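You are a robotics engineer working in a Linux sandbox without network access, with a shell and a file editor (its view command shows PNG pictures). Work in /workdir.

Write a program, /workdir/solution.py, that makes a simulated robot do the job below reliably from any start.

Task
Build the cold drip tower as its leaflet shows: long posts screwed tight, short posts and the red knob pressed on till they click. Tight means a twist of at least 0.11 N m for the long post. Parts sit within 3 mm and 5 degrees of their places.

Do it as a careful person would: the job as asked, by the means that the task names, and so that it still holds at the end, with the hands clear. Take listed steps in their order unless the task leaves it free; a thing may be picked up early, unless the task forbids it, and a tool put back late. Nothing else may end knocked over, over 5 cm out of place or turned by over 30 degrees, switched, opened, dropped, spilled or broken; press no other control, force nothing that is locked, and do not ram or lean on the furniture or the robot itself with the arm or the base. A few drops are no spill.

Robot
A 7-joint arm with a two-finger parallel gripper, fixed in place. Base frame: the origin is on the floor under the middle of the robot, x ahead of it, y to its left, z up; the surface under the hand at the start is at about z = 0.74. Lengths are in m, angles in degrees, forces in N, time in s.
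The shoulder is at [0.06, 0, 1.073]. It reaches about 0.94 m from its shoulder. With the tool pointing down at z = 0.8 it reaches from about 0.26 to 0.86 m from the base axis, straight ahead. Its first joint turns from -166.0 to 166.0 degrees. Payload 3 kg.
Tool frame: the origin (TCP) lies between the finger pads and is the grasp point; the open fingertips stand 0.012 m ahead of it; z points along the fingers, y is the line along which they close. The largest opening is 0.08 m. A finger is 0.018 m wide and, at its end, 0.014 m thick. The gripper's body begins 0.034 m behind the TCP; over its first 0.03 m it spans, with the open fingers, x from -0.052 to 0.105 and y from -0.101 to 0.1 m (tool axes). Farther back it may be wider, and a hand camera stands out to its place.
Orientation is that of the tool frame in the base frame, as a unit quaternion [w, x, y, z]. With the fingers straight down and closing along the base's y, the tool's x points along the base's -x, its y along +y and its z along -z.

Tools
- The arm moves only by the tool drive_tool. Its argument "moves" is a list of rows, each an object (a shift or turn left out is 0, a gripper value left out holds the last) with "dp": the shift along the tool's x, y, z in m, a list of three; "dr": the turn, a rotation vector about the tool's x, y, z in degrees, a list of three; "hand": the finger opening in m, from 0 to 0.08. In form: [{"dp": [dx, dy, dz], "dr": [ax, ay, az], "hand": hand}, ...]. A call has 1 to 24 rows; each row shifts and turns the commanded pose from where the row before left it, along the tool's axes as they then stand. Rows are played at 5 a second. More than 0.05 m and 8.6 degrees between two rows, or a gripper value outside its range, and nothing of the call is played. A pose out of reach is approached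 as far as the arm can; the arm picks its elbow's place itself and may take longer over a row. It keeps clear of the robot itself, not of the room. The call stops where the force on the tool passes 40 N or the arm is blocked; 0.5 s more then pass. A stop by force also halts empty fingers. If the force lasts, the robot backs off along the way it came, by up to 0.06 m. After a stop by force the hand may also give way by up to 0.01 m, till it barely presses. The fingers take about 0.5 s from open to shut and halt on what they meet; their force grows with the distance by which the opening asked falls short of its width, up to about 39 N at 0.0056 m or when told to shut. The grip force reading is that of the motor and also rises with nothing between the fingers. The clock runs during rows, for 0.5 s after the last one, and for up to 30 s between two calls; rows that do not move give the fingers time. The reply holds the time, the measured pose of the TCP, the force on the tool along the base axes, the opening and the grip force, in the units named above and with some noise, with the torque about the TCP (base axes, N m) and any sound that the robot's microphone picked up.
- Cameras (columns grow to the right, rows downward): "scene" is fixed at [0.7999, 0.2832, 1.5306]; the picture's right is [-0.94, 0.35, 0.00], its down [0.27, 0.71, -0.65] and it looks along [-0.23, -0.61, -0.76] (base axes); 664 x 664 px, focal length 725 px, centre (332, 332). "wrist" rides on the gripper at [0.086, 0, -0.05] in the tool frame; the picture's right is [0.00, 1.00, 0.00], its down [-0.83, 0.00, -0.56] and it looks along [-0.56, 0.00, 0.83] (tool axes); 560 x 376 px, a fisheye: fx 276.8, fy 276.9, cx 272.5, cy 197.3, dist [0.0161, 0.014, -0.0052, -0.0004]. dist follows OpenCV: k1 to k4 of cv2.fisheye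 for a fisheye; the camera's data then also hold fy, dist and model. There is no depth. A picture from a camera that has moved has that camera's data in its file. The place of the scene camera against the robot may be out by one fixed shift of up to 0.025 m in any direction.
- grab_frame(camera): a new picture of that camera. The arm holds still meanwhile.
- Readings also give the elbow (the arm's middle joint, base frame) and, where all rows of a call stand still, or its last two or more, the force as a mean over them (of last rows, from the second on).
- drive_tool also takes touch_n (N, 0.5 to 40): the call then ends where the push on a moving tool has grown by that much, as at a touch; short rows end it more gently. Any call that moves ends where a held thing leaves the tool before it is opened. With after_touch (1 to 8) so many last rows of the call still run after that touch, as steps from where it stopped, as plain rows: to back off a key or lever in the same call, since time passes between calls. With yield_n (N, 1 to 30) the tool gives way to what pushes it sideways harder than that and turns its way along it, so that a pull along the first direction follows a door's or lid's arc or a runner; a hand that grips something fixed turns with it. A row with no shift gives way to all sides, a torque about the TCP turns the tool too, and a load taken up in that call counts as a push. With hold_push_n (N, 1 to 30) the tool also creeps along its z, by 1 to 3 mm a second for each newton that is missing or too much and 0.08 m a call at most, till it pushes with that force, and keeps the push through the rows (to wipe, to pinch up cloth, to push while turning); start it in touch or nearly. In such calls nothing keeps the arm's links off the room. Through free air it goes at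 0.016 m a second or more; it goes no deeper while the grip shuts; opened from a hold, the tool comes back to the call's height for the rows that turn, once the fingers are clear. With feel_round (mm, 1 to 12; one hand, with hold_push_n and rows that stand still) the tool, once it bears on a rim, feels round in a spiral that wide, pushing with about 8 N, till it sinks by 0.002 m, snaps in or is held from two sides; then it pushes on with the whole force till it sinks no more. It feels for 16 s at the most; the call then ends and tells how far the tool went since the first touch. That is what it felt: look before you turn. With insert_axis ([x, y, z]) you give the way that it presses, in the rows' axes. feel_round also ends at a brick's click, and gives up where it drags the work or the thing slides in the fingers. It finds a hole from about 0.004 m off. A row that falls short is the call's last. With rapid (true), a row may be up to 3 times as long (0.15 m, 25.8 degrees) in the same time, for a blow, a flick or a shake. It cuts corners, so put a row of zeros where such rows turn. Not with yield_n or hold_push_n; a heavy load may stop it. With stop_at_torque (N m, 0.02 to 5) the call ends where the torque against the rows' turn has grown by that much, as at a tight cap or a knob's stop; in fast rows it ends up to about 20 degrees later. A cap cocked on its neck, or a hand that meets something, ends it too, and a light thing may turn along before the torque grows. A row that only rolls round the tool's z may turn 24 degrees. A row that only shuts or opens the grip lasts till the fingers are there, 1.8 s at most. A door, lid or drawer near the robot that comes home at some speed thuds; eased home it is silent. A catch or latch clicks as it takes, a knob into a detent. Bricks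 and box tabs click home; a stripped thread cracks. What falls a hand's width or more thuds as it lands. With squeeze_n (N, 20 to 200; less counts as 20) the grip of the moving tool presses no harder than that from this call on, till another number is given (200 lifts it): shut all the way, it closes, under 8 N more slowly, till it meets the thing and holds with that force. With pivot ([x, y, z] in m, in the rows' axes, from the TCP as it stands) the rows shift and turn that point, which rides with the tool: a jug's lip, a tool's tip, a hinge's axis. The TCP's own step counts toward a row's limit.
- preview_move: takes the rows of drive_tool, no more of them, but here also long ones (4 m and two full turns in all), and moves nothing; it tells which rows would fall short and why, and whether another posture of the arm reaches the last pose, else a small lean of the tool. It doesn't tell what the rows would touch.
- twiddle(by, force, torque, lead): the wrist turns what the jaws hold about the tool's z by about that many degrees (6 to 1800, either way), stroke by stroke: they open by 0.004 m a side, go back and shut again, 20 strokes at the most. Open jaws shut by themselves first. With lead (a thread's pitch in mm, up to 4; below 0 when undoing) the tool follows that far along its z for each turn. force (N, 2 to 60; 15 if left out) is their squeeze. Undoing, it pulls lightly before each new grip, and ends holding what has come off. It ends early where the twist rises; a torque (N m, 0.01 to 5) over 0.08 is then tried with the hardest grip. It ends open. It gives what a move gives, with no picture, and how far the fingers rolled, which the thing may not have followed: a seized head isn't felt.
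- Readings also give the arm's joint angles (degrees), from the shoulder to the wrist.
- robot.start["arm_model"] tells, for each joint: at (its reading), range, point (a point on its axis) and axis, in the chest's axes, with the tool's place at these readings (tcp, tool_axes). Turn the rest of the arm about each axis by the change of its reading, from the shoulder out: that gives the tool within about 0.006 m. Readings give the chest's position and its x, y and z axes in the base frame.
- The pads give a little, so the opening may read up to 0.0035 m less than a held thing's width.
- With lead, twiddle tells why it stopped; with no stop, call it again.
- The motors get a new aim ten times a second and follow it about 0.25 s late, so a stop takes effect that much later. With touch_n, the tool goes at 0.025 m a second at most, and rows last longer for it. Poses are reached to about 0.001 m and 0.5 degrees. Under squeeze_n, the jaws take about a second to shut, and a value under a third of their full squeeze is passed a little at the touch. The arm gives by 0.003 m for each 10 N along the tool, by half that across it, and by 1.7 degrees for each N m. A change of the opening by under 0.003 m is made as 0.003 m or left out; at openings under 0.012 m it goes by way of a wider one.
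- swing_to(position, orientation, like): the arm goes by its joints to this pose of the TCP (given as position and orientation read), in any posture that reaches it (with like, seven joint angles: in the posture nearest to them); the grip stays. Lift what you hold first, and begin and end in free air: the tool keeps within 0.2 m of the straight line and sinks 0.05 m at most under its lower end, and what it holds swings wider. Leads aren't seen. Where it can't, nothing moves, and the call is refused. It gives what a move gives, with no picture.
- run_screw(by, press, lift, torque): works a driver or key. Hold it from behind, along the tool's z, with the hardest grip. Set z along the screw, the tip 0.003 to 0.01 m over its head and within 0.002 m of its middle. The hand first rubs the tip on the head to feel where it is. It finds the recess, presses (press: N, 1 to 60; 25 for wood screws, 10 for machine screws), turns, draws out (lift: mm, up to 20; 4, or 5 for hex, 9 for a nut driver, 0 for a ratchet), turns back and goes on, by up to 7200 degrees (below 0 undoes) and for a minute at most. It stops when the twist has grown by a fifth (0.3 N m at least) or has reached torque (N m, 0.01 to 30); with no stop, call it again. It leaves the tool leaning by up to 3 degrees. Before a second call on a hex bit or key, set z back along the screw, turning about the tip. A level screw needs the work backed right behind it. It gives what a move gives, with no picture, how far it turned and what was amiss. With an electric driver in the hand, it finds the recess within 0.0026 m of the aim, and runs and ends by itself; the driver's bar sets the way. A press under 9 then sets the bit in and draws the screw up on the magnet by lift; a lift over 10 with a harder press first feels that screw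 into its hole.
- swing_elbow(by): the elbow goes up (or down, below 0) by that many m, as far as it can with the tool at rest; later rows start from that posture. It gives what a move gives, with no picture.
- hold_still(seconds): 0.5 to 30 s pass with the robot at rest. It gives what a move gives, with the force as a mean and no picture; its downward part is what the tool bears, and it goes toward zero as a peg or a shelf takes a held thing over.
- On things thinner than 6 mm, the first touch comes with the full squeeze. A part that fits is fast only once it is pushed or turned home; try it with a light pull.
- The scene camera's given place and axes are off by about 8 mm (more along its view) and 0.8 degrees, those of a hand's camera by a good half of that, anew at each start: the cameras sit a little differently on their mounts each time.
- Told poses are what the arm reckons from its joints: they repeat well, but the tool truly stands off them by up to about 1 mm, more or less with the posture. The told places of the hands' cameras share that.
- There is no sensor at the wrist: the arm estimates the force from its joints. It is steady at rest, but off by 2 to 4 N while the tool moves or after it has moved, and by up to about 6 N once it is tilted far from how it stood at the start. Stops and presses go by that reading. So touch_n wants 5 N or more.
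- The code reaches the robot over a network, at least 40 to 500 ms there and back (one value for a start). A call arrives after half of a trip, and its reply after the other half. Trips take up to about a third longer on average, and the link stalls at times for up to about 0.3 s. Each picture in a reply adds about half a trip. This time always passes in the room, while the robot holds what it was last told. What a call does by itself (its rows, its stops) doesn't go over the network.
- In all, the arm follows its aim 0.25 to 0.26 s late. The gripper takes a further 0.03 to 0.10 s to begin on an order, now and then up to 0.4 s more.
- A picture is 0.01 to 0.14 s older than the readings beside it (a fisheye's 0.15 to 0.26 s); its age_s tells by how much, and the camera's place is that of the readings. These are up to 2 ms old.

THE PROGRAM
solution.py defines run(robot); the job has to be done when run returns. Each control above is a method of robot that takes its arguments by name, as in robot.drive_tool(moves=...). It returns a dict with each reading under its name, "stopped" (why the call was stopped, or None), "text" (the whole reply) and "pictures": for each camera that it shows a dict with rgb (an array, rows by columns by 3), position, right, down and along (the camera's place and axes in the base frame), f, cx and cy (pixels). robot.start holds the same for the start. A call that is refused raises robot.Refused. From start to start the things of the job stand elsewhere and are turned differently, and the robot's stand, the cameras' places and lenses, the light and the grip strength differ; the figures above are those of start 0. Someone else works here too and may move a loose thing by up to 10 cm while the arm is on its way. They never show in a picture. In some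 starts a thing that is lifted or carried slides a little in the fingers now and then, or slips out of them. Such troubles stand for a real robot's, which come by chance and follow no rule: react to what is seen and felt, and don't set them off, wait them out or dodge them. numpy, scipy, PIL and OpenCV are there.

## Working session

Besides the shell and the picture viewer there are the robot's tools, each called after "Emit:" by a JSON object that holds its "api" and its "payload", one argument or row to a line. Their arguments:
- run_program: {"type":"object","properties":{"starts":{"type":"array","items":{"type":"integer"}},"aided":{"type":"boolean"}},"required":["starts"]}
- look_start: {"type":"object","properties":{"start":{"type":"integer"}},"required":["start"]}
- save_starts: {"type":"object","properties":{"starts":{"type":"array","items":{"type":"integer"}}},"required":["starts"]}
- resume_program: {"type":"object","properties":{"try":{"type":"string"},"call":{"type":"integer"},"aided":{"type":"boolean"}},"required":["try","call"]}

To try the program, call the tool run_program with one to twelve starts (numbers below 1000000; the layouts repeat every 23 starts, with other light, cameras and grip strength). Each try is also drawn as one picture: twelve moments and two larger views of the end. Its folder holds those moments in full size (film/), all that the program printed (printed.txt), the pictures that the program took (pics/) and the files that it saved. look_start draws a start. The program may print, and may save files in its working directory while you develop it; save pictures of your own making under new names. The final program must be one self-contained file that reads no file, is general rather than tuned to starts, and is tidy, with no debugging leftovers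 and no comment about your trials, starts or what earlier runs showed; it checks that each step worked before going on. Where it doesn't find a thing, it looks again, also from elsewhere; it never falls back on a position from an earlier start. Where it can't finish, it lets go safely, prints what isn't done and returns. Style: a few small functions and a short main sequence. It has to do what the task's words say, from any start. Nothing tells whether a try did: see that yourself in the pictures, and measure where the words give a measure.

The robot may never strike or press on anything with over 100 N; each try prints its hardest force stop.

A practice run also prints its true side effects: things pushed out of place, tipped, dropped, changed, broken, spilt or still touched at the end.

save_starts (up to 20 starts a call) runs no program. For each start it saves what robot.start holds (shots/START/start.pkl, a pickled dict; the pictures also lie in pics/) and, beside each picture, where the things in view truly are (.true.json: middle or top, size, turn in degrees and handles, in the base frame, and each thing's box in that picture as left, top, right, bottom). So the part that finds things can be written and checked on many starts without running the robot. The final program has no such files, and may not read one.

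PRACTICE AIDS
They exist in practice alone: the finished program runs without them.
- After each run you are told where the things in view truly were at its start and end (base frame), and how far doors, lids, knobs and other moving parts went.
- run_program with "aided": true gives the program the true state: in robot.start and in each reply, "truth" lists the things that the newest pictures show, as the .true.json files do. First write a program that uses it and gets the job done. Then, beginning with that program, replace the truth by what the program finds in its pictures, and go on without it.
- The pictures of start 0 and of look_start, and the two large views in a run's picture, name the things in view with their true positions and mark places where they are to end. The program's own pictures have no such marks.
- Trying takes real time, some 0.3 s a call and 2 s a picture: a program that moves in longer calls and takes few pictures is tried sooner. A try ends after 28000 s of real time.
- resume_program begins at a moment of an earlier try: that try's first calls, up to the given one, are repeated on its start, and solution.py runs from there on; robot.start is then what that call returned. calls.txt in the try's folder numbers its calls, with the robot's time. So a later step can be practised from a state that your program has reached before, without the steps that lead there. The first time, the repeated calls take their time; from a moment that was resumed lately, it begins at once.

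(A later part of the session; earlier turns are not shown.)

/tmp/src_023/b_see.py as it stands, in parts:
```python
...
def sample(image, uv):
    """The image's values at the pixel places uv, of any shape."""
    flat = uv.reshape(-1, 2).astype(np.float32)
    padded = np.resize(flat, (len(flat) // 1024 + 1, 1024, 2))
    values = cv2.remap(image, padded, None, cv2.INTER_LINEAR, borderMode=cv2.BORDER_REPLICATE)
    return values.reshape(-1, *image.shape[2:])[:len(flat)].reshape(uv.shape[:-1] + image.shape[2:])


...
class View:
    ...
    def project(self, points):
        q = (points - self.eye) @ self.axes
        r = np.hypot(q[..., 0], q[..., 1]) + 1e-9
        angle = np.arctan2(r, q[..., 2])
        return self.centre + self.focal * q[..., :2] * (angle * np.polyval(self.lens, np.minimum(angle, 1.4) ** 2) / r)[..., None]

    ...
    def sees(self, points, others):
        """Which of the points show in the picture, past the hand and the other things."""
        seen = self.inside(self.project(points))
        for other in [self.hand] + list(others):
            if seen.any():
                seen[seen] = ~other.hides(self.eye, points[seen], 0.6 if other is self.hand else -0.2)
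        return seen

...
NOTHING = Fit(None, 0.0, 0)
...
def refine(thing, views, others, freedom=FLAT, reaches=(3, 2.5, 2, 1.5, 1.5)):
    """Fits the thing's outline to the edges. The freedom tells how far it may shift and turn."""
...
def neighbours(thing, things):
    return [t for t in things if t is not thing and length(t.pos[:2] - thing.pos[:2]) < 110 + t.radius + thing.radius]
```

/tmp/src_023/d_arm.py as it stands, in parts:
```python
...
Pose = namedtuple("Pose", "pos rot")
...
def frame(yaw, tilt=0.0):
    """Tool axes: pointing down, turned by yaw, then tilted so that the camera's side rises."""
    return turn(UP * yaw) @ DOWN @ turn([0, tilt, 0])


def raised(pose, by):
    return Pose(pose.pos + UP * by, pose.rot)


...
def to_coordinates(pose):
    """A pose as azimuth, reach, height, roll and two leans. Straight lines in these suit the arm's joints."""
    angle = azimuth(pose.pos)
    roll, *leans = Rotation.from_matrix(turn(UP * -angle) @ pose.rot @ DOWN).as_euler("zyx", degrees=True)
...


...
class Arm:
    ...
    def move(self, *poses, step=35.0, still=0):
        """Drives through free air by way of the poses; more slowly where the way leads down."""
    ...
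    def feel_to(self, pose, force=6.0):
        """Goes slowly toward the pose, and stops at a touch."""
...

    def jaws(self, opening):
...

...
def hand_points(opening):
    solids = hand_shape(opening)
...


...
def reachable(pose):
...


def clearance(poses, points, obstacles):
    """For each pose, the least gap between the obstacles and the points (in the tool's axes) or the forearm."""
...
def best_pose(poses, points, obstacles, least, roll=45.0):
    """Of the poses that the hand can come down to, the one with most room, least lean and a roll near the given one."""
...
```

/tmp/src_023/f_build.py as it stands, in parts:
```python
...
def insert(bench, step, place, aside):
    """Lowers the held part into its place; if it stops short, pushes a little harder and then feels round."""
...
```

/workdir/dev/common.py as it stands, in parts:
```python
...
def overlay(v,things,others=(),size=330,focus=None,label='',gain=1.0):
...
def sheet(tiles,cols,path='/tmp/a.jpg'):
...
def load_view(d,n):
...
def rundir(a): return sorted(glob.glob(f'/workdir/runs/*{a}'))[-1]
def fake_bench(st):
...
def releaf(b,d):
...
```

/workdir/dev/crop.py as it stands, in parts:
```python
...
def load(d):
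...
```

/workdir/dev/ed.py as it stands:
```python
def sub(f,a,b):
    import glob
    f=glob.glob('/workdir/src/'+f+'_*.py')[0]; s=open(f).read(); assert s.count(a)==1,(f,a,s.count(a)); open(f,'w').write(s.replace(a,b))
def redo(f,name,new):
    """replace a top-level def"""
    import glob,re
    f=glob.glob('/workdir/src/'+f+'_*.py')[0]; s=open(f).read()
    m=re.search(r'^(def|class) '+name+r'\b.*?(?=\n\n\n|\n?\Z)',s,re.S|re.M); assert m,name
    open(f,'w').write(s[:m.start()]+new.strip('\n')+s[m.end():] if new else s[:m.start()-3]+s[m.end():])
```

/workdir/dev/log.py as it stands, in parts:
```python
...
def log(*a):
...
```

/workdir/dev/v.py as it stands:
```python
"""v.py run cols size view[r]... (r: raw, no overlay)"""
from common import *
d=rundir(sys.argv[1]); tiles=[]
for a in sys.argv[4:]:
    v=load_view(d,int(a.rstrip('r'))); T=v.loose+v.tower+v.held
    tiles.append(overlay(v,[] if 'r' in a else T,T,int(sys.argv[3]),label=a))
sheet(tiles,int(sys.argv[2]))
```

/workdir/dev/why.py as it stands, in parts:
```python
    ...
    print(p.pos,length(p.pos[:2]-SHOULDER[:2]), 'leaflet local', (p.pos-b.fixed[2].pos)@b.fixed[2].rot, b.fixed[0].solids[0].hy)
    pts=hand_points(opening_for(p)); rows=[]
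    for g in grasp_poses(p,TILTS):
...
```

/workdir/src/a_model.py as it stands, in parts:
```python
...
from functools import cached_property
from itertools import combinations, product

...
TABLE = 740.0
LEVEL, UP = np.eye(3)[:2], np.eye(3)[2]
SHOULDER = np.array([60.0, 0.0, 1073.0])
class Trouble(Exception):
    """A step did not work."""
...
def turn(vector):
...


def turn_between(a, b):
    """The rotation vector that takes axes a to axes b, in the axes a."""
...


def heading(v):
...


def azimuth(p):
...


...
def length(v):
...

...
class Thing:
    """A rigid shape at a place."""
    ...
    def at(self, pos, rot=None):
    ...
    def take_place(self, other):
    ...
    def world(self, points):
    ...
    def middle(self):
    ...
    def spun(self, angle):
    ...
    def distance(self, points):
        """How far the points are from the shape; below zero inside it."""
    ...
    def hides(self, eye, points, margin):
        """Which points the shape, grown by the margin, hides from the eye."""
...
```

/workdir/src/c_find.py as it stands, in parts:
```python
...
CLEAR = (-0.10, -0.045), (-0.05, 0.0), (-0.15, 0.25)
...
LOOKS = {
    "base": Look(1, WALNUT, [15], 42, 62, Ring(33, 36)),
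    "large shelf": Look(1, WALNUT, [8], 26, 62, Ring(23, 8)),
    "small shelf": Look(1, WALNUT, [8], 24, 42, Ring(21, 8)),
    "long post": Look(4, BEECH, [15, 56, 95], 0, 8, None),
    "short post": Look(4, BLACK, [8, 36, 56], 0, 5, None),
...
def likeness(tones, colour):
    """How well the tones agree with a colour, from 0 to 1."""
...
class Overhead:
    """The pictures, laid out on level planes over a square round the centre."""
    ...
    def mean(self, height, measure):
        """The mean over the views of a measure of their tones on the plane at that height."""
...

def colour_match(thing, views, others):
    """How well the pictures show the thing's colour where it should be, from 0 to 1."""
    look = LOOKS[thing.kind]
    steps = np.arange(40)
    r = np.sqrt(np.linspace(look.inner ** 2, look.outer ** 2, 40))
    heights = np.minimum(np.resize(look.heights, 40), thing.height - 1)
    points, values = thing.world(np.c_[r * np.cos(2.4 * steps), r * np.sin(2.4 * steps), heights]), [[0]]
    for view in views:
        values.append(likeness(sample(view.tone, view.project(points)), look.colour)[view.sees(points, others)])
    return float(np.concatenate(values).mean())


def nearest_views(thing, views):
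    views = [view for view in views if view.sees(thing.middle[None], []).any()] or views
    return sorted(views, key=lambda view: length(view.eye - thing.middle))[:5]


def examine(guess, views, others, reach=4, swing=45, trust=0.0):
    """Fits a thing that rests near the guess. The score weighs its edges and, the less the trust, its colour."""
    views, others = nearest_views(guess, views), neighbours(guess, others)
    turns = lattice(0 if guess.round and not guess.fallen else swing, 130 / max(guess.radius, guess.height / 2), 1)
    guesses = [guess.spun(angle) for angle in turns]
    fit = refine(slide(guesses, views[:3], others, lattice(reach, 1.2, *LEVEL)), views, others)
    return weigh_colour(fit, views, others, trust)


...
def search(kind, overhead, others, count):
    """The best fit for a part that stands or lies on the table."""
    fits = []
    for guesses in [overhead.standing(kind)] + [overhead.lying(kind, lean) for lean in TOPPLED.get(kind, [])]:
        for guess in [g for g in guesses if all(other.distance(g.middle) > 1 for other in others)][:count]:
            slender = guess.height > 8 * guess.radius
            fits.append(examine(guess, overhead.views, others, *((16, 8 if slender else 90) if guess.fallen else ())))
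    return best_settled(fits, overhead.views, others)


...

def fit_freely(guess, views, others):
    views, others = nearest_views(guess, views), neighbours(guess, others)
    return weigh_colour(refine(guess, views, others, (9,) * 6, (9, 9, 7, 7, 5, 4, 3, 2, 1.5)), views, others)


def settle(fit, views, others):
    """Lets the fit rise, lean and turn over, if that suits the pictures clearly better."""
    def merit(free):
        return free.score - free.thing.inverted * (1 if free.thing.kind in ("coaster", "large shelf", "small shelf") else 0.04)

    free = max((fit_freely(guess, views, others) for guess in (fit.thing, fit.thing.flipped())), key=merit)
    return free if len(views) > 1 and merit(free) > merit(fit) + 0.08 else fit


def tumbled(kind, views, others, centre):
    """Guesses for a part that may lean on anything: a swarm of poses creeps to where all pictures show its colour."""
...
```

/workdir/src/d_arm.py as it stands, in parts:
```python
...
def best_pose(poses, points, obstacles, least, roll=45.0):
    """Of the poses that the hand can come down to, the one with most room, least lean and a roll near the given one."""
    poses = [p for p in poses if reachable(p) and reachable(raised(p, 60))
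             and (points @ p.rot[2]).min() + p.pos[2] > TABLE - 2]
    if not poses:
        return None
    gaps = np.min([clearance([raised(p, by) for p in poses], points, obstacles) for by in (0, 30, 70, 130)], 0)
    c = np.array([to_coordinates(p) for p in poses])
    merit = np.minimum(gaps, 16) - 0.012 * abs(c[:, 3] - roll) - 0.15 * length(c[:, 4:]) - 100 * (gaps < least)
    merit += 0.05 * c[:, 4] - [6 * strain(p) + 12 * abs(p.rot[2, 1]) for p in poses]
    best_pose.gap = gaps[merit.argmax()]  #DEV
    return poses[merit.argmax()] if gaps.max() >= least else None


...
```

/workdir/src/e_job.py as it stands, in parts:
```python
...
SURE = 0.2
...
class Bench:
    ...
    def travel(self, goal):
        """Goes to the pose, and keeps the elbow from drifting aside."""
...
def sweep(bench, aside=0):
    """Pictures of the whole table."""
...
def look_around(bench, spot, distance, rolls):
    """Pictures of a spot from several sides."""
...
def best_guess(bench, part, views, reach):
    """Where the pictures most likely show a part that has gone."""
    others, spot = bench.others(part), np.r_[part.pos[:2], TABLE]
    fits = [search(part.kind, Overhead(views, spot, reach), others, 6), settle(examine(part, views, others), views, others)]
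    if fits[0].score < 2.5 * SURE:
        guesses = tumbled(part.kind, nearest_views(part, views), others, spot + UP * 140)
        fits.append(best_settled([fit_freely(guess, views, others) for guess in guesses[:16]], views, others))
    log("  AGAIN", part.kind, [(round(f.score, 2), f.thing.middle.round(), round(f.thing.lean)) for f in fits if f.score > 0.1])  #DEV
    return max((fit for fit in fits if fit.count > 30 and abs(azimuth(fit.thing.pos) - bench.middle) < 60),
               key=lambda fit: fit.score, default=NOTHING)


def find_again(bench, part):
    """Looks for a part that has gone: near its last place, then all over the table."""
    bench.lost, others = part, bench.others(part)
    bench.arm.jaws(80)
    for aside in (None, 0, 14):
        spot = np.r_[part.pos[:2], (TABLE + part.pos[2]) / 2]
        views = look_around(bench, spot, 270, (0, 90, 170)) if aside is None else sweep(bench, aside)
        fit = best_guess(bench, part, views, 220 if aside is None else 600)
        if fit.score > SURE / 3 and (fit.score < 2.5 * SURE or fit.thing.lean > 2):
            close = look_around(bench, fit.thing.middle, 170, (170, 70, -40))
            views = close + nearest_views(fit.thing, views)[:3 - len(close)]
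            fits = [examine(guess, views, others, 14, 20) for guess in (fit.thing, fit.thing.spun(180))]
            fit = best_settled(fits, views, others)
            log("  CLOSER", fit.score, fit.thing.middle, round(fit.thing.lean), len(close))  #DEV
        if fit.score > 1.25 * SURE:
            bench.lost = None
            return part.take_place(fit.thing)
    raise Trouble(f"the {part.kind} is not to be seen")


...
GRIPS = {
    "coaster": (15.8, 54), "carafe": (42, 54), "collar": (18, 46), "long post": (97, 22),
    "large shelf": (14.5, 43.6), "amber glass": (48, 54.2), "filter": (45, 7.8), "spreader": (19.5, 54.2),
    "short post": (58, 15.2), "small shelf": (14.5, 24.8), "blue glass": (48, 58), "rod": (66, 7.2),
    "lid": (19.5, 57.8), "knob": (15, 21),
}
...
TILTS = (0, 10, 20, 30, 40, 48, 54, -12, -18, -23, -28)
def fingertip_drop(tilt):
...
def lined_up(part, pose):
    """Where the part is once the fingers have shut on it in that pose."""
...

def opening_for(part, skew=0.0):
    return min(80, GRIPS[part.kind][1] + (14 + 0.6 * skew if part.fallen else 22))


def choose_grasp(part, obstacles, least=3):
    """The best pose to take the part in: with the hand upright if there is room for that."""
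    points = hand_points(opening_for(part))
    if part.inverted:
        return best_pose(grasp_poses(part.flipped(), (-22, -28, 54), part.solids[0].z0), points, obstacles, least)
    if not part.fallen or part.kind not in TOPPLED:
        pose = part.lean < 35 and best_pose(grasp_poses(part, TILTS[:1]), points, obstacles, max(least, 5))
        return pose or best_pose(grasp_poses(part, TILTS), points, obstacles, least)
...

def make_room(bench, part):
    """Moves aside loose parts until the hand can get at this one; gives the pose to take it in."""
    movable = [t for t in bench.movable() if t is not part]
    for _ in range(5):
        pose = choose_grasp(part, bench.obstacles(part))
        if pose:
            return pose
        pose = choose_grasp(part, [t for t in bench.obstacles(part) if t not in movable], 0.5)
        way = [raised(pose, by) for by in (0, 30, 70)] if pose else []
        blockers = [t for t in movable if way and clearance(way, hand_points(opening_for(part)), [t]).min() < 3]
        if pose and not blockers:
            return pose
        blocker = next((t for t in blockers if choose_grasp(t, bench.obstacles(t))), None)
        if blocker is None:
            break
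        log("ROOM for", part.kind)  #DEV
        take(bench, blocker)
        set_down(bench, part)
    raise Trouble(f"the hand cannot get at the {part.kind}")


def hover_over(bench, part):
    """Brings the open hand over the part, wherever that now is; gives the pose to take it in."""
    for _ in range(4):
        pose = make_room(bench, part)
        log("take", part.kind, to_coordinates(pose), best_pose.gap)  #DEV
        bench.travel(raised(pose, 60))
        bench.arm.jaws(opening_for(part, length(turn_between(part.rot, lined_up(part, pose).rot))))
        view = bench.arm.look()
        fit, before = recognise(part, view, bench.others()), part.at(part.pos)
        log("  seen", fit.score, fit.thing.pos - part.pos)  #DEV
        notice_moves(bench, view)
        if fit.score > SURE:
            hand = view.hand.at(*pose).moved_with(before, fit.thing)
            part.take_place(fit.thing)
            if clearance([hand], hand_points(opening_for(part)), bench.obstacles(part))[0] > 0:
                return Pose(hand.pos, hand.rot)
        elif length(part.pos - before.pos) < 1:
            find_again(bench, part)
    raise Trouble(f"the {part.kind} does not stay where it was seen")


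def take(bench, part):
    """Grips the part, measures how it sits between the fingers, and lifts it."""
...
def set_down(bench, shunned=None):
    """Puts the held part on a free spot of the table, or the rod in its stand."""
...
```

```bash
cd /workdir && for r in 1 12 9; do grep -B8 -A3 "did not come between" runs/023_start$r/log.txt | cut -c1-210; echo; done
```

```text
  set 0.79 [0.4 0.7 0. ]
take small shelf [ 44.3 482.9 754.5  45.8   0.    0. ] 34.39
    #355 t925 drive {'moves': 2} [405.6 336.9 814.5] F [-0.6, -0.7, -0.1] w 46.7  
    view 102
  seen 0.8 [-0.2 -0.   0. ]
    #358 t928 drive {'moves': 8, 'touch_n': 7} [405.2 337.3 762.6] F [-0.6, -2.3, 2.1] w 46.7  stopped in row 6: the force on the tool changed by as much as was asked; the commanded pose now lies on the row's l
    view 103
  at [-0.4  0.3  8.1] 0.07 [ 2.3 -4.   0. ]
  TROUBLE the small shelf did not come between the fingers
    #360 t930 drive {'moves': 2} [405.  337.3 762.6] F [-0.6, -2.2, 0.6] w 54.7  
== STATE call 361 small shelf real 740
take small shelf [ 44.3 482.7 754.5  45.7   0.    0. ] 34.38

== STATE call 404 blue glass real 817
take blue glass [ 62.  745.9 788.   45.   -0.    0. ] 29.54
    #407 t1057 drive {'moves': 2} [409.8 658.9 847.9] F [-1.9, -0.1, 1.1] w 80.0  
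    view 113
  seen 0.56 [-0.2 -0.2  0. ]
    #410 t1061 drive {'moves': 8, 'touch_n': 7} [410.9 658.3 788.5] F [-1.0, 0.7, -1.0] w 80.0  
    view 114
  at [ 0.8 -0.1  0.5] 0.04 [-1.9 -0.7  0. ]
  TROUBLE the blue glass did not come between the fingers
    #412 t1062 drive {'moves': 2} [410.8 658.3 788.6] F [-1.2, 0.6, -0.9] w 80.0  
== STATE call 413 blue glass real 826
take blue glass [ 62.  745.7 788.   45.   -0.    0. ] 29.81

== STATE call 310 small shelf real 658
take small shelf [ 29.3 706.  754.5  59.6   0.   -0. ] 60.11
    #313 t825 drive {'moves': 2} [674.9 345.7 814.5] F [-0.2, -0.6, -0.2] w 46.7  
    view 87
  seen 0.81 [-1.  -0.2 -0. ]
    #316 t829 drive {'moves': 7, 'touch_n': 7} [674.7 345.  754.9] F [0.7, -1.9, -0.1] w 46.7  
    view 88
  at [ 0.2 -0.5  0.4] 0.04 [2.6 1.7 0. ]
  TROUBLE the small shelf did not come between the fingers
    #318 t830 drive {'moves': 2} [674.7 345.  755. ] F [0.7, -1.9, -0.1] w 54.7  
== STATE call 319 small shelf real 667
take small shelf [ 29.3 705.  754.5  59.7   0.   -0. ] 61.0
```

```bash
cd /workdir && cat dev/slips.py && for d in runs/01[5-9]* runs/020* runs/023*; do grep -A8 "TROUBLE.*slipped" $d/log.txt 2>/dev/null | grep -E "AGAIN" | sed "s|^|$d|" | cut -c1-200; done; cat dev/m21.py; grep -h -A12 "DROPPED" runs/021*/log.txt | grep -E "DROPPED|AGAIN" | cut -c1-150 | head -60
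```

```text
import sys,glob,re
for f in sorted(glob.glob('/workdir/runs/%s*/log.txt'%sys.argv[1])):
    L=open(f).read().splitlines(); take=''
    for i,l in enumerate(L):
        if l.startswith('take'): take=l
        if ('left the tool' in l and 'TROUBLE' not in l) or 'has slipped' in l or 'SLID' in l:
            nxt=L[i+1] if 'SLID' in l else next((x for x in L[i+1:i+25] if 'AGAIN' in x),'')
            print(re.sub(r' +',' ',' '.join([f.split('/')[3][4:],take[5:].split(']')[0]+']','|',l.split(' stopped')[0].replace("drive {'moves': ",'{')[:95],'|',nxt[:90]])))
runs/017_start1  AGAIN long post [(0.64, array([ 787. , -168.8,  740. ]), 0)]
runs/018_start2  AGAIN long post [0.51, 0.01] (array([836.3, 267.7, 750.8]), 90)
runs/018_start5  AGAIN short post [0.66, 0.37] (array([515.1,  60.1, 778.5]), 0)
runs/023_start12  AGAIN spreader [(0.58, array([658., 567., 747.]), 0), (0.11, array([645., 546., 773.]), 7)]
runs/023_start12  AGAIN lid [(0.75, array([ 703., -144.,  747.]), 0)]
def run(robot):
    bench = Bench(robot); arm = bench.arm
    survey(bench)
    rng = np.random.default_rng(int(abs(bench.tower[0].pos[0]) // 5))
    def drop(bench, kind):
        part = fetch(bench, kind)
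        spot = free_spots(bench, part, None)[int(rng.integers(6))]
        lean = 0 if kind == 'rod' else 25 if 'post' in kind else 55
        rot = frame(azimuth(spot) + rng.uniform(20, 190), lean)
        low = (bench.grip.points @ rot[2]).min()
        bench.travel(Pose(spot + UP * (rng.uniform(20, 50) - low), rot))
        arm.jaws(80); arm.move(raised(arm.pose, 60)); log('DROPPED', kind)
        part.take_place(bench.carried()); bench.held = None
        find_again(bench, part)
        save_state(bench, kind)
        for _ in range(3):
            if part.lean > 3:
                log('RIGHT', kind, 'heading', (heading(part.rot[:, 2]) - azimuth(part.pos)) % 360)
                take(bench, part); set_down(bench)
        log('RESULT', kind, part.lean)
    for kind in rng.permutation(['long post', 'short post', 'rod', 'knob', 'blue glass', 'amber glass', 'carafe', 'filter']):
        try:
            attempt(bench, drop, str(kind))
        except Trouble as t:
            log('FATAL', t); bench.held = None; arm.jaws(80)grep: runs/021*/log.txt: No such file or directory
```

```bash
cd /workdir && (python dev/slips.py 01; python dev/slips.py 020; python dev/slips.py 023) | grep -v SLID | cut -c1-260; for r in 102 106 107 108; do echo == $r; grep -E "DROPPED|AGAIN|CLOSER|TROUBLE" runs/022_start$r/log.txt | grep -v "test release" | cut -c1-170 | uniq | head -16; done
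```

```text
start5 long post [-18.6 744.4 837. 45. 0. -0. ] | #216 t622 {4} [ 766.4 -237.2 882.1] F [0.9, -1.9, -0.1] w 0.0 | AGAIN long post [(0.66, array([ 765.5, -237.8, 740. ]), 0)]
start1 long post [-10.4 825.5 837. 164.8 -9.7 -2.6] | TROUBLE the long post has slipped from the fingers | AGAIN long post [(0.64, array([ 787. , -168.8, 740. ]), 0)]
start1 spreader [ 32.3 821. 759.5 195.9 -19.3 5.4] | #226 t724 {24} [500.4 499.3 784.4] F [-1.9, 0.2, 1.2] w 0.0 | AGAIN spreader [(0.59, array([537.3, 498.3, 740. ]), 0)]
start1 small shelf [ 44.2 483.2 754.5 46.1 0. -0. ] | #376 t982 {24} [ 571.2 240.7 1005. ] F [1.0, -0.7, -0.9] w 0.0 | AGAIN small shelf [(0.65, array([430.1, 281.5, 740. ]), 0)]
start12 short post [-11.5 441.3 798. 45. 0. -0. ] | #272 t821 {24} [662.4 119.5 904.1] F [-2.5, -0.6, 0.4] w 0.0 THUD | AGAIN short post [(0.73, array([644.1, 83.4, 740. ]), 0)]
start12 small shelf [ 33.5 790.4 754.5 -23.6 0. -0. ] | #364 t1009 {4} [718.8 436.6 799.5] F [-0.3, 0.3, -1.1] w 0.0 | AGAIN small shelf [(0.69, array([723., 408., 740.]), 0)]
start12 small shelf [ 33.8 789. 754.5 -20.6 0. -0. ] | #387 t1059 {24} [558.4 379.7 914.2] F [-1.3, 2.9, 1.6] w 0.0 THUD | AGAIN small shelf [(0.4, array([638.9, 373.3, 740. ]), 0)]
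start12 small shelf [ 34.7 666.5 757. 51.5 27.6 -30.2] | #406 t1096 {4} [608.4 380.7 801.3] F [0.4, 0.9, 2.4] w 0.0 | AGAIN small shelf [(0.68, array([634.2, 373.2, 740. ]), 0)]
start3 collar [ 44.3 500.2 758. 15. 0. -0. ] | #69 t174 {20} [486.5 326.1 818.3] F [-0.2, 0.3, -0.2] w 0.0 | AGAIN collar [(0.57, array([453. , 340.1, 740. ]), 0)]
start3 long post [ 2.8 806.5 837. 195.2 -9.7 2.6] | #156 t549 {4} [864.6 39.2 881.5] F [-1.1, -0.5, -0.1] w 0.0 | AGAIN long post [(0.61, array([865.8, 38. , 740. ]), 0)]
start5 short post [ -7.6 514. 798. 45. 0. -0. ] | #318 t944 {4} [569.4 -67.6 842. ] F [1.7, -2.0, -1.6] w 0.0 | AGAIN short post [(0.7, array([574. , -71.9, 740. ]), 0)]
start5 short post [ 1.5 527.9 798. 45. 0. -0. ] | #373 t1058 {4} [587.6 13.6 843.6] F [0.9, -2.0, 0.2] w 0.0 | AGAIN short post [(0.71, array([584.9, 13.6, 740. ]), 0)]
start5 blue glass [ 39.5 671. 788. 45. 0. -0. ] | #525 t1388 {8} [577.3 426.6 836.1] F [-0.5, -2.2, 0.4] w 0.0 | AGAIN blue glass [(0.12, array([645.3, 431. , 740. ]), 0)]
start1 spreader [ 53. 625.2 759.5 45. 0. -0. ] | #235 t724 {4} [436.8 498.2 803.6] F [-0.7, -0.3, -0.5] w 0.0 | AGAIN spreader [0.61, 0.04] (array([430.6, 498.9, 747.5]), 0)
start12 blue glass [ 38.4 816.3 788. 149.6 -8.6 -5. ] | #35 t99 {4} [699.3 505. 832. ] F [-1.4, -0.6, -0.4] w 0.0 | AGAIN blue glass [0.18, 0.03, 0.0, 0.0, 0.0] (array([734. , 553.4, 769. ]), 90)
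start2 long post [ 5.5 754.3 837. 45. 0. -0. ] | TROUBLE the long post has slipped from the fingers | AGAIN long post [0.51, 0.01] (array([836.3, 267.7, 750.8]), 90)
start5 short post [ 10.2 555.1 798. 45. 0. -0. ] | TROUBLE the short post has slipped from the fingers | AGAIN short post [0.66, 0.37] (array([515.1, 60.1, 778.5]), 0)
start22 rod [-20.3 549.2 812. 45. 0. -0. ] | #33 t92 {4} [ 574.9 -190.7 856.1] F [0.6, 0.6, -1.8] w 0.0 | AGAIN rod [0.56, 0.0] (array([ 575.3, -191. , 781.7]), 0)
start22 long post [-34.2 588.8 760.8 59.1 -18.6 7.2] | #396 t862 {4} [ 547.8 -330.5 805.3] F [1.2, -0.9, -0.8] w 0.0 | AGAIN long post [0.67, 0.0] (array([ 575.3, -401.6, 751.8]), 90)
start4 long post [-25.4 594.9 761.8 73.5 30.4 -38. ] | #160 t308 {23} [ 597.2 -253.8 809. ] F [-0.1, -0.8, -0.5] w 0.0 THUD | AGAIN long post [0.68, 0.01] (array([ 603.4, -271.3, 751.5]), 90)
start1 short post [ 3.3 420.3 798. 45. 0. -0. ] | #312 t841 {16} [513.4 59.5 857.5] F [0.0, -1.8, -0.7] w 0.0 | AGAIN short post [0.71, 0.0] (array([637. , 44. , 747.7]), 90)
start12 large shelf [ 4.7 633.1 754.5 89.9 0. -0. ] | #215 t689 {18} [723.4 253.1 919.4] F [-0.4, 0.6, 1.0] w 0.0 | AGAIN large shelf [0.16, 0.11, 0.07, 0.18] (array([732.8, 260.3, 772.5]), 0)
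start2 small shelf [ 59.8 746.1 754.5 30.1 0. -0. ] | #381 t974 {24} [581.2 521.6 797.8] F [-0.2, 0.3, 0.7] w 0.0 | AGAIN small shelf [0.73, 0.06] (array([523.4, 559.9, 745. ]), 0)
start12 spreader [ 44.3 876.3 759.5 160.7 -38.4 -12.3] | #73 t161 {20} [644. 542.8 785.1] F [-0.2, -0.6, 2.0] w 0.0 | AGAIN spreader [(0.58, array([658., 567., 747.]), 0), (0.11, array([645., 546., 773.]), 
start12 spreader [ 44.3 876.3 759.5 160.7 -38.4 -12.3] | TROUBLE a part has slipped from the fingers | AGAIN spreader [(0.58, array([658., 567., 747.]), 0), (0.11, array([645., 546., 773.]), 
start12 lid [-21. 654.4 759.5 45. 0. -0. ] | #464 t1161 {24} [ 710.2 -104.6 803.9] F [-1.3, -0.3, 0.5] w 0.0 | AGAIN lid [(0.75, array([ 703., -144., 747.]), 0)]
start12 lid [-21. 654.4 759.5 45. 0. -0. ] | TROUBLE a part has slipped from the fingers | AGAIN lid [(0.75, array([ 703., -144., 747.]), 0)]
== 102
DROPPED coaster 69
  AGAIN coaster [(0.22, array([688., 195., 752.]), 7), (0.33, array([679., 194., 769.]), 102)]
  CLOSER 0.23 [682.5 194.3 769.4] 102 3
  AGAIN coaster [(0.72, array([677., 193., 766.]), 0)]
DROPPED carafe 19
  AGAIN carafe [(0.15, array([612., 308., 746.]), 97)]
  CLOSER 0.01 [624.9 322.3 745.6] 97 3
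  AGAIN carafe [(0.17, array([606., 209., 805.]), 12)]
  CLOSER 0.12 [605.7 209.3 805.3] 12 3
  AGAIN carafe []
  CLOSER 0.01 [288.   46.  766.7] 90 3
  TROUBLE the carafe is not to be seen
  AGAIN carafe []
  CLOSER 0.02 [611.2 317.  766.7] 90 3
  AGAIN carafe [(0.18, array([605., 209., 806.]), 13)]
  CLOSER 0.1 [605.5 209.4 805.7] 13 3
== 106
DROPPED coaster 26
  AGAIN coaster [(0.71, array([630.,  93., 780.]), 1)]
DROPPED carafe 26
  AGAIN carafe [(0.14, array([636., 109., 806.]), 134)]
  CLOSER 0.15 [637.  108.2 806.3] 134 3
  AGAIN carafe [(0.18, array([631., 108., 807.]), 4)]
  CLOSER 0.21 [631.9 108.8 806.4] 0 3
  AGAIN carafe []
  CLOSER 0.16 [630.5 109.5 799.7] 166 3
  TROUBLE the carafe is not to be seen
  AGAIN carafe [(0.14, array([633., 109., 799.]), 166)]
  CLOSER 0.14 [631.  109.5 799. ] 166 3
  AGAIN carafe [(0.26, array([323., -68., 774.]), 34), (0.13, array([631., 106., 800.]), 156)]
  CLOSER 0.01 [317.1 -73.4 774.4] 34 3
  AGAIN carafe [(0.12, array([631., 109., 798.]), 167)]
  CLOSER 0.17 [631.5 109.3 798.3] 167 3
== 107
DROPPED coaster 73
  AGAIN coaster [(0.46, array([700., 143., 755.]), 24), (0.53, array([701., 145., 758.]), 35)]
  CLOSER 0.11 [700.7 144.9 758. ] 35 3
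  AGAIN coaster [(0.51, array([701., 143., 755.]), 25)]
  CLOSER 0.32 [700.4 143.2 755.4] 25 3
  TROUBLE the coaster does not go into its place
  TOWER AGAIN 0.57 [-0.2 -0.5 -0. ]
DROPPED carafe 61
  AGAIN carafe [(0.15, array([577.,  87., 767.]), 90), (0.12, array([580.,  84., 765.]), 74)]
  CLOSER 0.24 [575.9  87.4 766.7] 90 3
  AGAIN carafe [(0.21, array([576.,  88., 767.]), 90), (0.1, array([575.,  83., 779.]), 9)]
  CLOSER 0.23 [576.1  87.7 766.7] 90 3
  AGAIN carafe [(0.2, array([576.,  87., 767.]), 90), (0.11, array([582.,  86., 773.]), 162)]
  CLOSER 0.25 [576.2  87.8 766.7] 90 3
DROPPED collar 73
  AGAIN collar [(0.32, array([745., 137., 747.]), 0), (0.61, array([745., 135., 753.]), 28)]
== 108
DROPPED coaster 47
  AGAIN coaster [(0.67, array([599., 164., 779.]), 5)]
  CLOSER 0.67 [599.3 164.1 778.7] 5 3
DROPPED carafe 47
  AGAIN carafe [(0.14, array([525., 157., 767.]), 90), (0.23, array([517., 154., 776.]), 115)]
  CLOSER 0.14 [506.3 151.3 776. ] 115 3
  AGAIN carafe [(0.22, array([513., 152., 767.]), 90), (0.14, array([523., 147., 780.]), 148)]
  CLOSER 0.29 [513.2 153.  767.1] 90 3
DROPPED collar 53
  AGAIN collar [(0.57, array([613., 188., 769.]), 2)]
  TROUBLE the collar did not come between the fingers
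DROPPED long post 10
  AGAIN long post [(0.45, array([806., 133., 750.]), 90), (0.46, array([807., 133., 755.]), 92)]
  CLOSER 0.53 [805.9 146.1 750.9] 90 3
  TROUBLE the hand cannot get at the long post
```

```bash
cd /workdir/dev && grep -B4 -E "CLOSER 0.12" ../runs/022_start102/log.txt | head -5; grep -B4 -E "CLOSER 0.21" ../runs/022_start106/log.txt | head -5;  grep -B4 -E "CLOSER 0.24" ../runs/022_start107/log.txt | head -5; grep -B4 -E "CLOSER 0.11" ../runs/022_start107/log.txt | head -5; grep -B4 -E "CLOSER 0.14" ../runs/022_start108/log.txt | head -5; grep -A6 "DROPPED carafe" ../runs/022_start10[2678]/log.txt | grep view | tr '\n' ' '; grep -A8 "DROPPED carafe" ../runs/022_start102/log.txt
```

```text
  AGAIN carafe [(0.17, array([606., 209., 805.]), 12)]
    view 53
    view 54
    view 55
  CLOSER 0.12 [605.7 209.3 805.3] 12 3
  AGAIN carafe [(0.18, array([631., 108., 807.]), 4)]
    view 46
    view 47
    view 48
  CLOSER 0.21 [631.9 108.8 806.4] 0 3
    #163 t393 swing {'by': 0.3} [585.5  86.9 858. ] F [1.0, -0.8, 0.0] w 80.0  
    view 53
    view 54
    view 55
  CLOSER 0.24 [575.9  87.4 766.7] 90 3
  AGAIN coaster [(0.46, array([700., 143., 755.]), 24), (0.53, array([701., 145., 758.]), 35)]
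    view 18
    view 19
    view 20
  CLOSER 0.11 [700.7 144.9 758. ] 35 3
  AGAIN carafe [(0.14, array([525., 157., 767.]), 90), (0.23, array([517., 154., 776.]), 115)]
    view 37
    view 38
    view 39
  CLOSER 0.14 [506.3 151.3 776. ] 115 3
../runs/022_start102/log.txt-    view 38 ../runs/022_start102/log.txt-    view 39 ../runs/022_start102/log.txt-    view 40 ../runs/022_start106/log.txt-    view 31 ../runs/022_start106/log.txt-    view 32 ../runs/022_start106/log.txt-    view 33 ../runs/022_start107/log.txt-    view 50 ../runs/022_start107/log.txt-    view 51 ../runs/022_start107/log.txt-    view 52 ../runs/022_start108/log.txt-    view 34 ../runs/022_start108/log.txt-    view 35 ../runs/022_start108/log.txt-    view 36 DROPPED carafe 19
  TROUBLE test release
    #108 t217 drive {'moves': 2} [596.2 210.3 857.2] F [2.0, -1.2, -0.8] w 66.6  
    #111 t221 drive {'moves': 2} [595.6 210.9 917.5] F [1.7, 0.3, -0.5] w 80.1  
    view 38
    view 39
    view 40
  AGAIN carafe [(0.15, array([612., 308., 746.]), 97)]
    view 41
```

```bash
cd /workdir/dev && cat > t10.py <<'E'
from common import *
tiles=[]
for r,ns,p in (('022_start102',(53,54,55),[606,209,775]),('022_start106',(46,47,48),[631,109,776]),('022_start107',(53,54,55),[576,87,740]),('022_start108',(37,38,39),[513,153,740])):
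    for n in ns: tiles.append(overlay(load_view(rundir(r),n),[],[],250,Thing('carafe',p),r[-3:]+' '+str(n)))
sheet(tiles,6)
E
python t10.py
```

```text
(no output)
```

View /tmp/a.jpg

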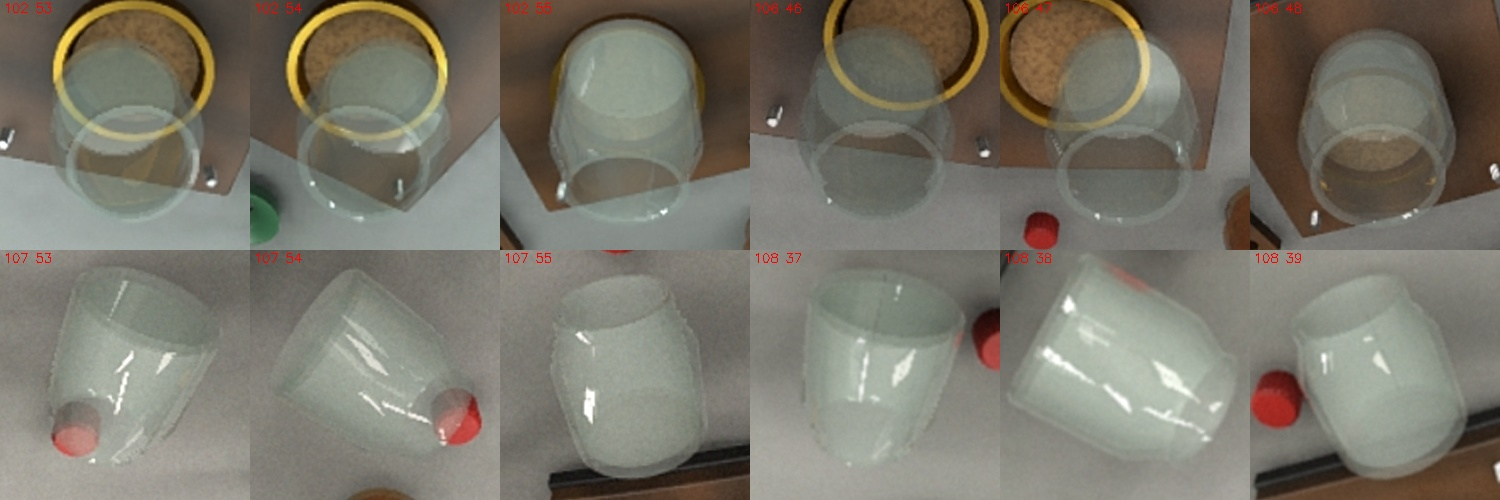

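```bash
cd /workdir && python - <<'E'
import sys; sys.path.insert(0,'dev')
from ed import *
redo('c','colour_match','''
def colour_match(thing, views, others):
    """How well the pictures show the thing's colour where it should be, from 0 to 1."""
    look = LOOKS[thing.kind]
    steps = np.arange(40)
    r = np.sqrt(np.linspace(look.inner ** 2, look.outer ** 2, 40))
    heights = np.minimum(np.resize(look.heights, 40), thing.height - 1)
    points, values = thing.world(np.c_[r * np.cos(2.4 * steps), r * np.sin(2.4 * steps), heights]), [[0]]
    for view in views:
        match = likeness(sample(view.tone, view.project(points)), look.colour)
        for board in [other for other in others if look.colour is CLEAR and not other.round]:
            shows_through = board.hides(view.eye, 3 * points - 2 * view.eye, 0)
            match[shows_through] = match[shows_through].clip(0.35)
        values.append(match[view.sees(points, others)])
    return float(np.concatenate(values).mean())
''')
redo('c','weigh_colour','''
def weigh_colour(fit, views, others, trust):
    faint = LOOKS[fit.thing.kind].colour is CLEAR
    return fit._replace(score=fit.score * (1 + 0.4 * faint) * min(1, trust + 1.5 * colour_match(fit.thing, views, others)))
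''')
redo('c','best_settled','''
def best_settled(fits, views, others, trust=0.0):
    fits = sorted(fits, key=lambda fit: -fit.score)[:3]
    return max((settle(fit, views, others, trust) for fit in fits), key=lambda fit: fit.score, default=NOTHING)
''')
redo('c','fit_freely','''
def fit_freely(guess, views, others, trust=0.0):
    views, others = nearest_views(guess, views), neighbours(guess, others)
    return weigh_colour(refine(guess, views, others, (9,) * 6, (9, 9, 7, 7, 5, 4, 3, 2, 1.5)), views, others, trust)
''')
sub('c','def settle(fit, views, others):','def settle(fit, views, others, trust=0.0):')
sub('c','free = max((fit_freely(guess, views, others) for','free = max((fit_freely(guess, views, others, trust) for')
sub('e','''    fits = [search(part.kind, Overhead(views, spot, reach), others, 6), settle(examine(part, views, others), views, others)]
''','''    perched = Thing(part.kind, np.r_[bench.tower[0].pos[:2], max(t.pos[2] + t.height for t in bench.tower)])
    fits = [search(part.kind, Overhead(views, spot, reach), others, 6), settle(examine(part, views, others), views, others),
            settle(examine(perched, views, others, 30, 0), views, others)]
''')
sub('e','''            fits = [examine(guess, views, others, 14, 20) for guess in (fit.thing, fit.thing.spun(180))]
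            fit = best_settled(fits, views, others)
''','''            fits = [examine(guess, views, others, 14, 20, 0.35) for guess in (fit.thing, fit.thing.spun(180))]
            fit = best_settled(fits, views, others, 0.35)
''')
E
cd dev && cat > ep.py <<'E'
"""ep.py run kind far-view close-view: replay find_again"""
from common import *
def ep(r,kind,far,close):
    d=rundir(r); b=fake_bench(sorted(glob.glob(d+'/s*.st'))[0]); vs=[load_view(d,far+i) for i in range(3)]
    b.loose,b.tower=vs[0].loose,vs[0].tower; part=max((t for t in b.loose if t.kind==kind),key=lambda t:t.pos[2]); t0=time.time()
    fit=best_guess(b,part,vs,220); others=b.others(part)
    if close and fit.thing:
        views=[load_view(d,close+i) for i in range(3)]
        fits=[examine(g,views,others,14,20,0.35) for g in (fit.thing,fit.thing.spun(180))]; fit=best_settled(fits,views,others,0.35)
        print('   closer',round(fit.score,2),fit.thing.middle,round(fit.thing.lean),'colour',round(colour_match(fit.thing,views,others),2),'t',round(time.time()-t0))
    return fit
if __name__=='__main__':
    for a in sys.argv[1:]:
        r,k,f,c=a.split(','); print(a); ep(r,k,int(f),int(c))
E
python ep.py 022_start102,carafe,38,53 022_start106,carafe,31,46 022_start107,carafe,50,53 022_start108,carafe,34,37 022_start107,coaster,15,18
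```

```text
022_start102,carafe,38,53
  AGAIN carafe [(0.21, array([612., 308., 746.]), 97), (0.35, array([606., 210., 805.]), 12), (0.18, array([606., 213., 810.]), 100)]
   closer 0.55 [605.78 209.3  805.08] 12 colour 0.39 t 6
022_start106,carafe,31,46
  AGAIN carafe [(0.11, array([627., 141., 770.]), 0), (0.39, array([632., 109., 806.]), 0), (0.26, array([636., 109., 806.]), 134)]
   closer 0.52 [631.73 108.91 805.99] 0 colour 0.54 t 6
022_start107,carafe,50,53
  AGAIN carafe [(0.22, array([577.,  87., 767.]), 90), (0.12, array([713.,  54., 806.]), 0), (0.17, array([580.,  84., 765.]), 74)]
   closer 0.34 [575.9   87.38 766.73] 90 colour 0.95 t 7
022_start108,carafe,34,37
  AGAIN carafe [(0.19, array([525., 157., 767.]), 90), (0.11, array([633., 133., 806.]), 0), (0.33, array([517., 154., 776.]), 115)]
   closer 0.2 [506.3  151.29 775.99] 115 colour 0.92 t 6
022_start107,coaster,15,18
  AGAIN coaster [(0.46, array([700., 143., 755.]), 24), (0.53, array([701., 145., 758.]), 35)]
   closer 0.29 [700.68 144.88 758.  ] 35 colour 0.13 t 3
```

```bash
cd /workdir && python - <<'E'
import sys; sys.path.insert(0,'dev')
from ed import *
sub('a','from itertools import combinations, product','from itertools import combinations, compress, product')
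sub('d','merit = np.minimum(gaps, 16)','merit = np.minimum(gaps, 18)')
redo('e','opening_for','''
def opening_for(part, skew=0.0):
    return min(80, GRIPS[part.kind][1] + (14 + 0.6 * skew if part.fallen else 10))


def widest_opening(part, pose, obstacles):
    """The opening to come down with: wider than it has to be, if the fingers have room for that."""
    least = opening_for(part, length(turn_between(part.rot, lined_up(part, pose).rot)))
    wider = [] if part.fallen else [least + 12, least + 6]
    return next((opening for opening in wider if clearance([pose], hand_points(opening), obstacles)[0] > 5), least)
''')
sub('e','''bench.arm.jaws(opening_for(part, length(turn_between(part.rot, lined_up(part, pose).rot))))''','''bench.arm.jaws(widest_opening(part, pose, bench.obstacles(part)))''')
sub('e','''clearance([hand], hand_points(opening_for(part)), bench.obstacles(part))''','''clearance([hand], hand_points(bench.arm.width), bench.obstacles(part))''')
redo('e','make_room','''
def push_start(part, way, obstacles):
    """The pose from which the shut fingers can push the part that way, if there is one."""
    ahead, points = part.points @ way / length(way), hand_points(0)
    tip = np.r_[part.points[ahead < ahead.min() + 8].mean(0)[:2], part.bottom + 3] - 22 * way / length(way)
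    axes = [(frame(azimuth(tip) + roll, tilt), tilt) for roll in range(-105, 196, 15) for tilt in TILTS]
    poses = [Pose(tip + np.cross(way, UP * aside) + np.r_[-8 * rot[:2, 2], fingertip_drop(tilt)], rot)
             for rot, tilt in axes for aside in (0, -0.1, 0.1)]
    gaps = np.min([clearance([Pose(p.pos + way * i / 3, p.rot) for p in poses], points, obstacles) for i in (1, 2, 3)], 0)
    return best_pose([p for p in compress(poses, gaps > 1) if reachable(Pose(p.pos + way, p.rot))], points, obstacles + [part], 1)


def rake(bench, part):
    """Pushes a part that the fingers cannot get round toward more open ground, and finds it again."""
    def room(way, share):
        return min(obstacle.distance(part.points + share * way).min() for obstacle in obstacles)

    arm, obstacles = bench.arm, bench.obstacles(part)
    ways = [turn(UP * angle)[:, 0] * 85 for angle in range(0, 360, 6)]
    ways = [way for way in ways if min(room(way, share) for share in (0.2, 0.45, 0.7)) > min(0, room(way, 0)) - 2]
    for way in sorted(ways, key=lambda way: 0.2 * length(part.pos + way - SHOULDER) - room(way, 0.7)):
        pose = push_start(part, way, obstacles)
        if pose:
            log("RAKE", part.kind, way, to_coordinates(pose), best_pose.gap)  #DEV
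            bench.travel(raised(pose, 60))
            arm.jaws(0)
            arm.feel_to(pose, 7)
            arm.feel_to(Pose(arm.pose.pos + way, pose.rot), 7)
            arm.move(Pose(arm.pose.pos - way / 20, pose.rot), Pose(arm.pose.pos - way / 20 + UP * 60, pose.rot), step=12)
            part.take_place(part.at(part.pos + 0.7 * way))
            return find_again(bench, part)
    raise Trouble(f"the hand cannot get at the {part.kind}")


def make_room(bench, part):
    """Moves aside loose parts, or else this one, until the hand can get at it; gives the pose to take it in."""
    movable = [t for t in bench.movable() if t is not part]
    for _ in range(5):
        pose = choose_grasp(part, bench.obstacles(part))
        if pose:
            return pose
        pose = choose_grasp(part, [t for t in bench.obstacles(part) if t not in movable], 0.5)
        way = [raised(pose, by) for by in (0, 30, 70)] if pose else []
        blockers = [t for t in movable if way and clearance(way, hand_points(opening_for(part)), [t]).min() < 3]
        if pose and not blockers:
            return pose
        blocker = next((t for t in blockers if choose_grasp(t, bench.obstacles(t))), None)
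        if blocker:
            log("ROOM for", part.kind)  #DEV
            take(bench, blocker)
            set_down(bench, part)
        else:
            rake(bench, part)
    raise Trouble(f"the hand cannot get at the {part.kind}")
''')
redo('e','best_guess','''
def best_guesses(bench, part, views, reach):
    """Where the pictures may show a part that has gone, the likeliest place first."""
    others, spot = bench.others(part), np.r_[part.pos[:2], TABLE]
    perched = Thing(part.kind, np.r_[bench.tower[0].pos[:2], max(t.pos[2] + t.height for t in bench.tower)])
    fits = [search(part.kind, Overhead(views, spot, reach), others, 6), settle(examine(part, views, others), views, others),
            settle(examine(perched, views, others, 30, 0), views, others)]
    if fits[0].score < 2.5 * SURE:
        guesses = tumbled(part.kind, nearest_views(part, views), others, spot + UP * 140)
        fits.append(best_settled([fit_freely(guess, views, others) for guess in guesses[:16]], views, others))
    log("  AGAIN", part.kind, [(round(f.score, 2), f.thing.middle.round(), round(f.thing.lean)) for f in fits if f.score > 0.1])  #DEV
    fits = [fit for fit in fits if fit.count > 30 and abs(azimuth(fit.thing.pos) - bench.middle) < 60]
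    return sorted(fits, key=lambda fit: -fit.score) or [NOTHING]


def look_closer(bench, fits, views, others):
    """Settles between the guesses round the likeliest one, in pictures from nearby."""
    best = fits[0].thing
    close = look_around(bench, best.middle, 170, (170, 70, -40))
    views = close + nearest_views(best, views)[:3 - len(close)]
    guesses = [fit.thing.spun(angle) for fit in fits for angle in (0, 180) if length(fit.thing.middle - best.middle) < 30]
    return best_settled([examine(guess, views, others, 14, 20, 0.35) for guess in guesses], views, others, 0.35)
''')
redo('e','find_again','''
def find_again(bench, part):
    """Looks for a part that has gone: near its last place, then all over the table."""
    bench.lost = part
    bench.arm.jaws(80)
    for aside in (None, 0, 14):
        spot = np.r_[part.pos[:2], (TABLE + part.pos[2]) / 2]
        views = look_around(bench, spot, 270, (0, 90, 170)) if aside is None else sweep(bench, aside)
        fit, *_ = fits = best_guesses(bench, part, views, 220 if aside is None else 600)
        if fit.score > SURE / 3 and (fit.score < 2.5 * SURE or fit.thing.lean > 2):
            fit = look_closer(bench, fits, views, bench.others(part))
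            log("  CLOSER", fit.score, fit.thing.middle, round(fit.thing.lean))  #DEV
        if fit.score > 1.25 * SURE:
            bench.lost = None
            return part.take_place(fit.thing)
    raise Trouble(f"the {part.kind} is not to be seen")
''')
E
cd dev && cat > ep.py <<'E'
"""ep.py run,kind,far-view,close-view ...: replay find_again"""
from common import *
import common
def ep(r,kind,far,close,n=3):
    d=rundir(r); b=fake_bench(sorted(glob.glob(d+'/s*.st'))[0]); vs=[load_view(d,far+i) for i in range(n)]
    b.loose,b.tower=vs[0].loose,vs[0].tower; part=max((t for t in b.loose if t.kind==kind),key=lambda t:t.pos[2]); t0=time.time()
    fit,*_=fits=best_guesses(b,part,vs,220 if n<5 else 600); others=b.others(part)
    if close and fit.thing:
        views=[load_view(d,close+i) for i in range(3)]; common.look_around=lambda *a:views
        fit=look_closer(b,fits,vs,others)
        print('   closer',round(fit.score,2),fit.thing.middle,round(fit.thing.lean),'colour',round(colour_match(fit.thing,views,others),2),'t',round(time.time()-t0))
    return b,part,fit
if __name__=='__main__':
    for a in sys.argv[1:]:
        r,k,*f=a.split(','); print(a); ep(r,k,*map(int,f))
E
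python ep.py 022_start108,carafe,34,37 022_start107,coaster,15,18; for r in 107 108; do grep -A16 "DROPPED long" ../runs/022_start$r/log.txt | grep -E "view|AGAIN|CLOSER|STATE" | tr '\n' ' '; echo; done
```

```text
022_start108,carafe,34,37
  AGAIN carafe [(0.19, array([525., 157., 767.]), 90), (0.11, array([633., 133., 806.]), 0), (0.33, array([517., 154., 776.]), 115)]
   closer 0.2 [506.3  151.29 775.99] 115 colour 0.92 t 7
022_start107,coaster,15,18
  AGAIN coaster [(0.46, array([700., 143., 755.]), 24), (0.53, array([701., 145., 758.]), 35)]
   closer 0.3 [699.61 143.29 755.62] 24 colour 0.2 t 3
    view 107     view 108     view 109   AGAIN long post [(0.53, array([816.,   0., 750.]), 90)]     view 110     view 111     view 112   CLOSER 0.52 [816.3   0.  750.3] 90 3 == STATE call 340 long post real 483     view 113 
    view 79     view 80     view 81   AGAIN long post [(0.45, array([806., 133., 750.]), 90), (0.46, array([807., 133., 755.]), 92)]     view 82     view 83     view 84   CLOSER 0.53 [805.9 146.1 750.9] 90 3 == STATE call 274 long post real 349     view 85 
```

```bash
cd /workdir/dev && cat > fixst.py <<'E'
"""fixst.py state -> /tmp/x.st with the leaflet fitted anew"""
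from common import *
b=fake_bench(sys.argv[1]); releaf(b,os.path.dirname(sys.argv[1])); d=pickle.load(open(sys.argv[1],'rb'))
d['fixed']=[(t.kind, t.pos, t.rot, [tuple(s) for s in t.solids]) for t in b.fixed[:-1]]; pickle.dump(d,open(sys.argv[2],'wb'))
E
python fixst.py ../runs/022_start107/s340.st /tmp/x107.st; python fixst.py ../runs/022_start108/s274.st /tmp/x108.st; python fixst.py ../runs/023_start8/s181.st /tmp/x8.st
cat > t11.py <<'E'
from common import *
for st in sys.argv[1:]:
    b=fake_bench(st)
    def stop(*a): raise Trouble('would go')
    b.travel=stop
    for p in [t for t in b.loose if t.kind=='long post' and (t.fallen or t.pos[0]>900)]:
        t0=time.time(); g=choose_grasp(p,b.obstacles(p)); print(st,p.middle,heading(p.rot[:,2]),g and (to_coordinates(g),best_pose.gap),round(time.time()-t0,1))
        try: rake(b,p)
        except Trouble as e: print(e,round(time.time()-t0,1))
E
python t11.py /tmp/x107.st /tmp/x108.st /tmp/x8.st
```

```text
/tmp/x107.st [816.29   0.03 750.34] 134.28921590828355 None 3.1
the hand cannot get at the long post 11.4
/tmp/x107.st [ 914.28 -134.06  798.7 ] 165.1026306750031 (array([ -8.92, 864.73, 837.  ,  16.23, -22.17,   6.27]), np.float64(17.529982903531934)) 0.1
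the hand cannot get at the long post 61.5
/tmp/x108.st [805.89 146.07 750.94] 92.39321782843408 None 4.0
RAKE long post [-17.67 -83.14   0.  ] [ 16.91 773.27 754.71 -15.3    0.    -0.  ] 2.530003690439525
would go 35.9
/tmp/x8.st [943.   -20.59 798.7 ] -146.62364119369863 (array([ -1.34, 883.24, 837.  , 190.4 , -39.53,   6.66]), np.float64(3.1918752847695657)) 0.1
the hand cannot get at the long post 29.3
```

```bash
cd /workdir/dev && python v.py 022_start107 3 520 107 110r 111r
```

```text
(no output)
```

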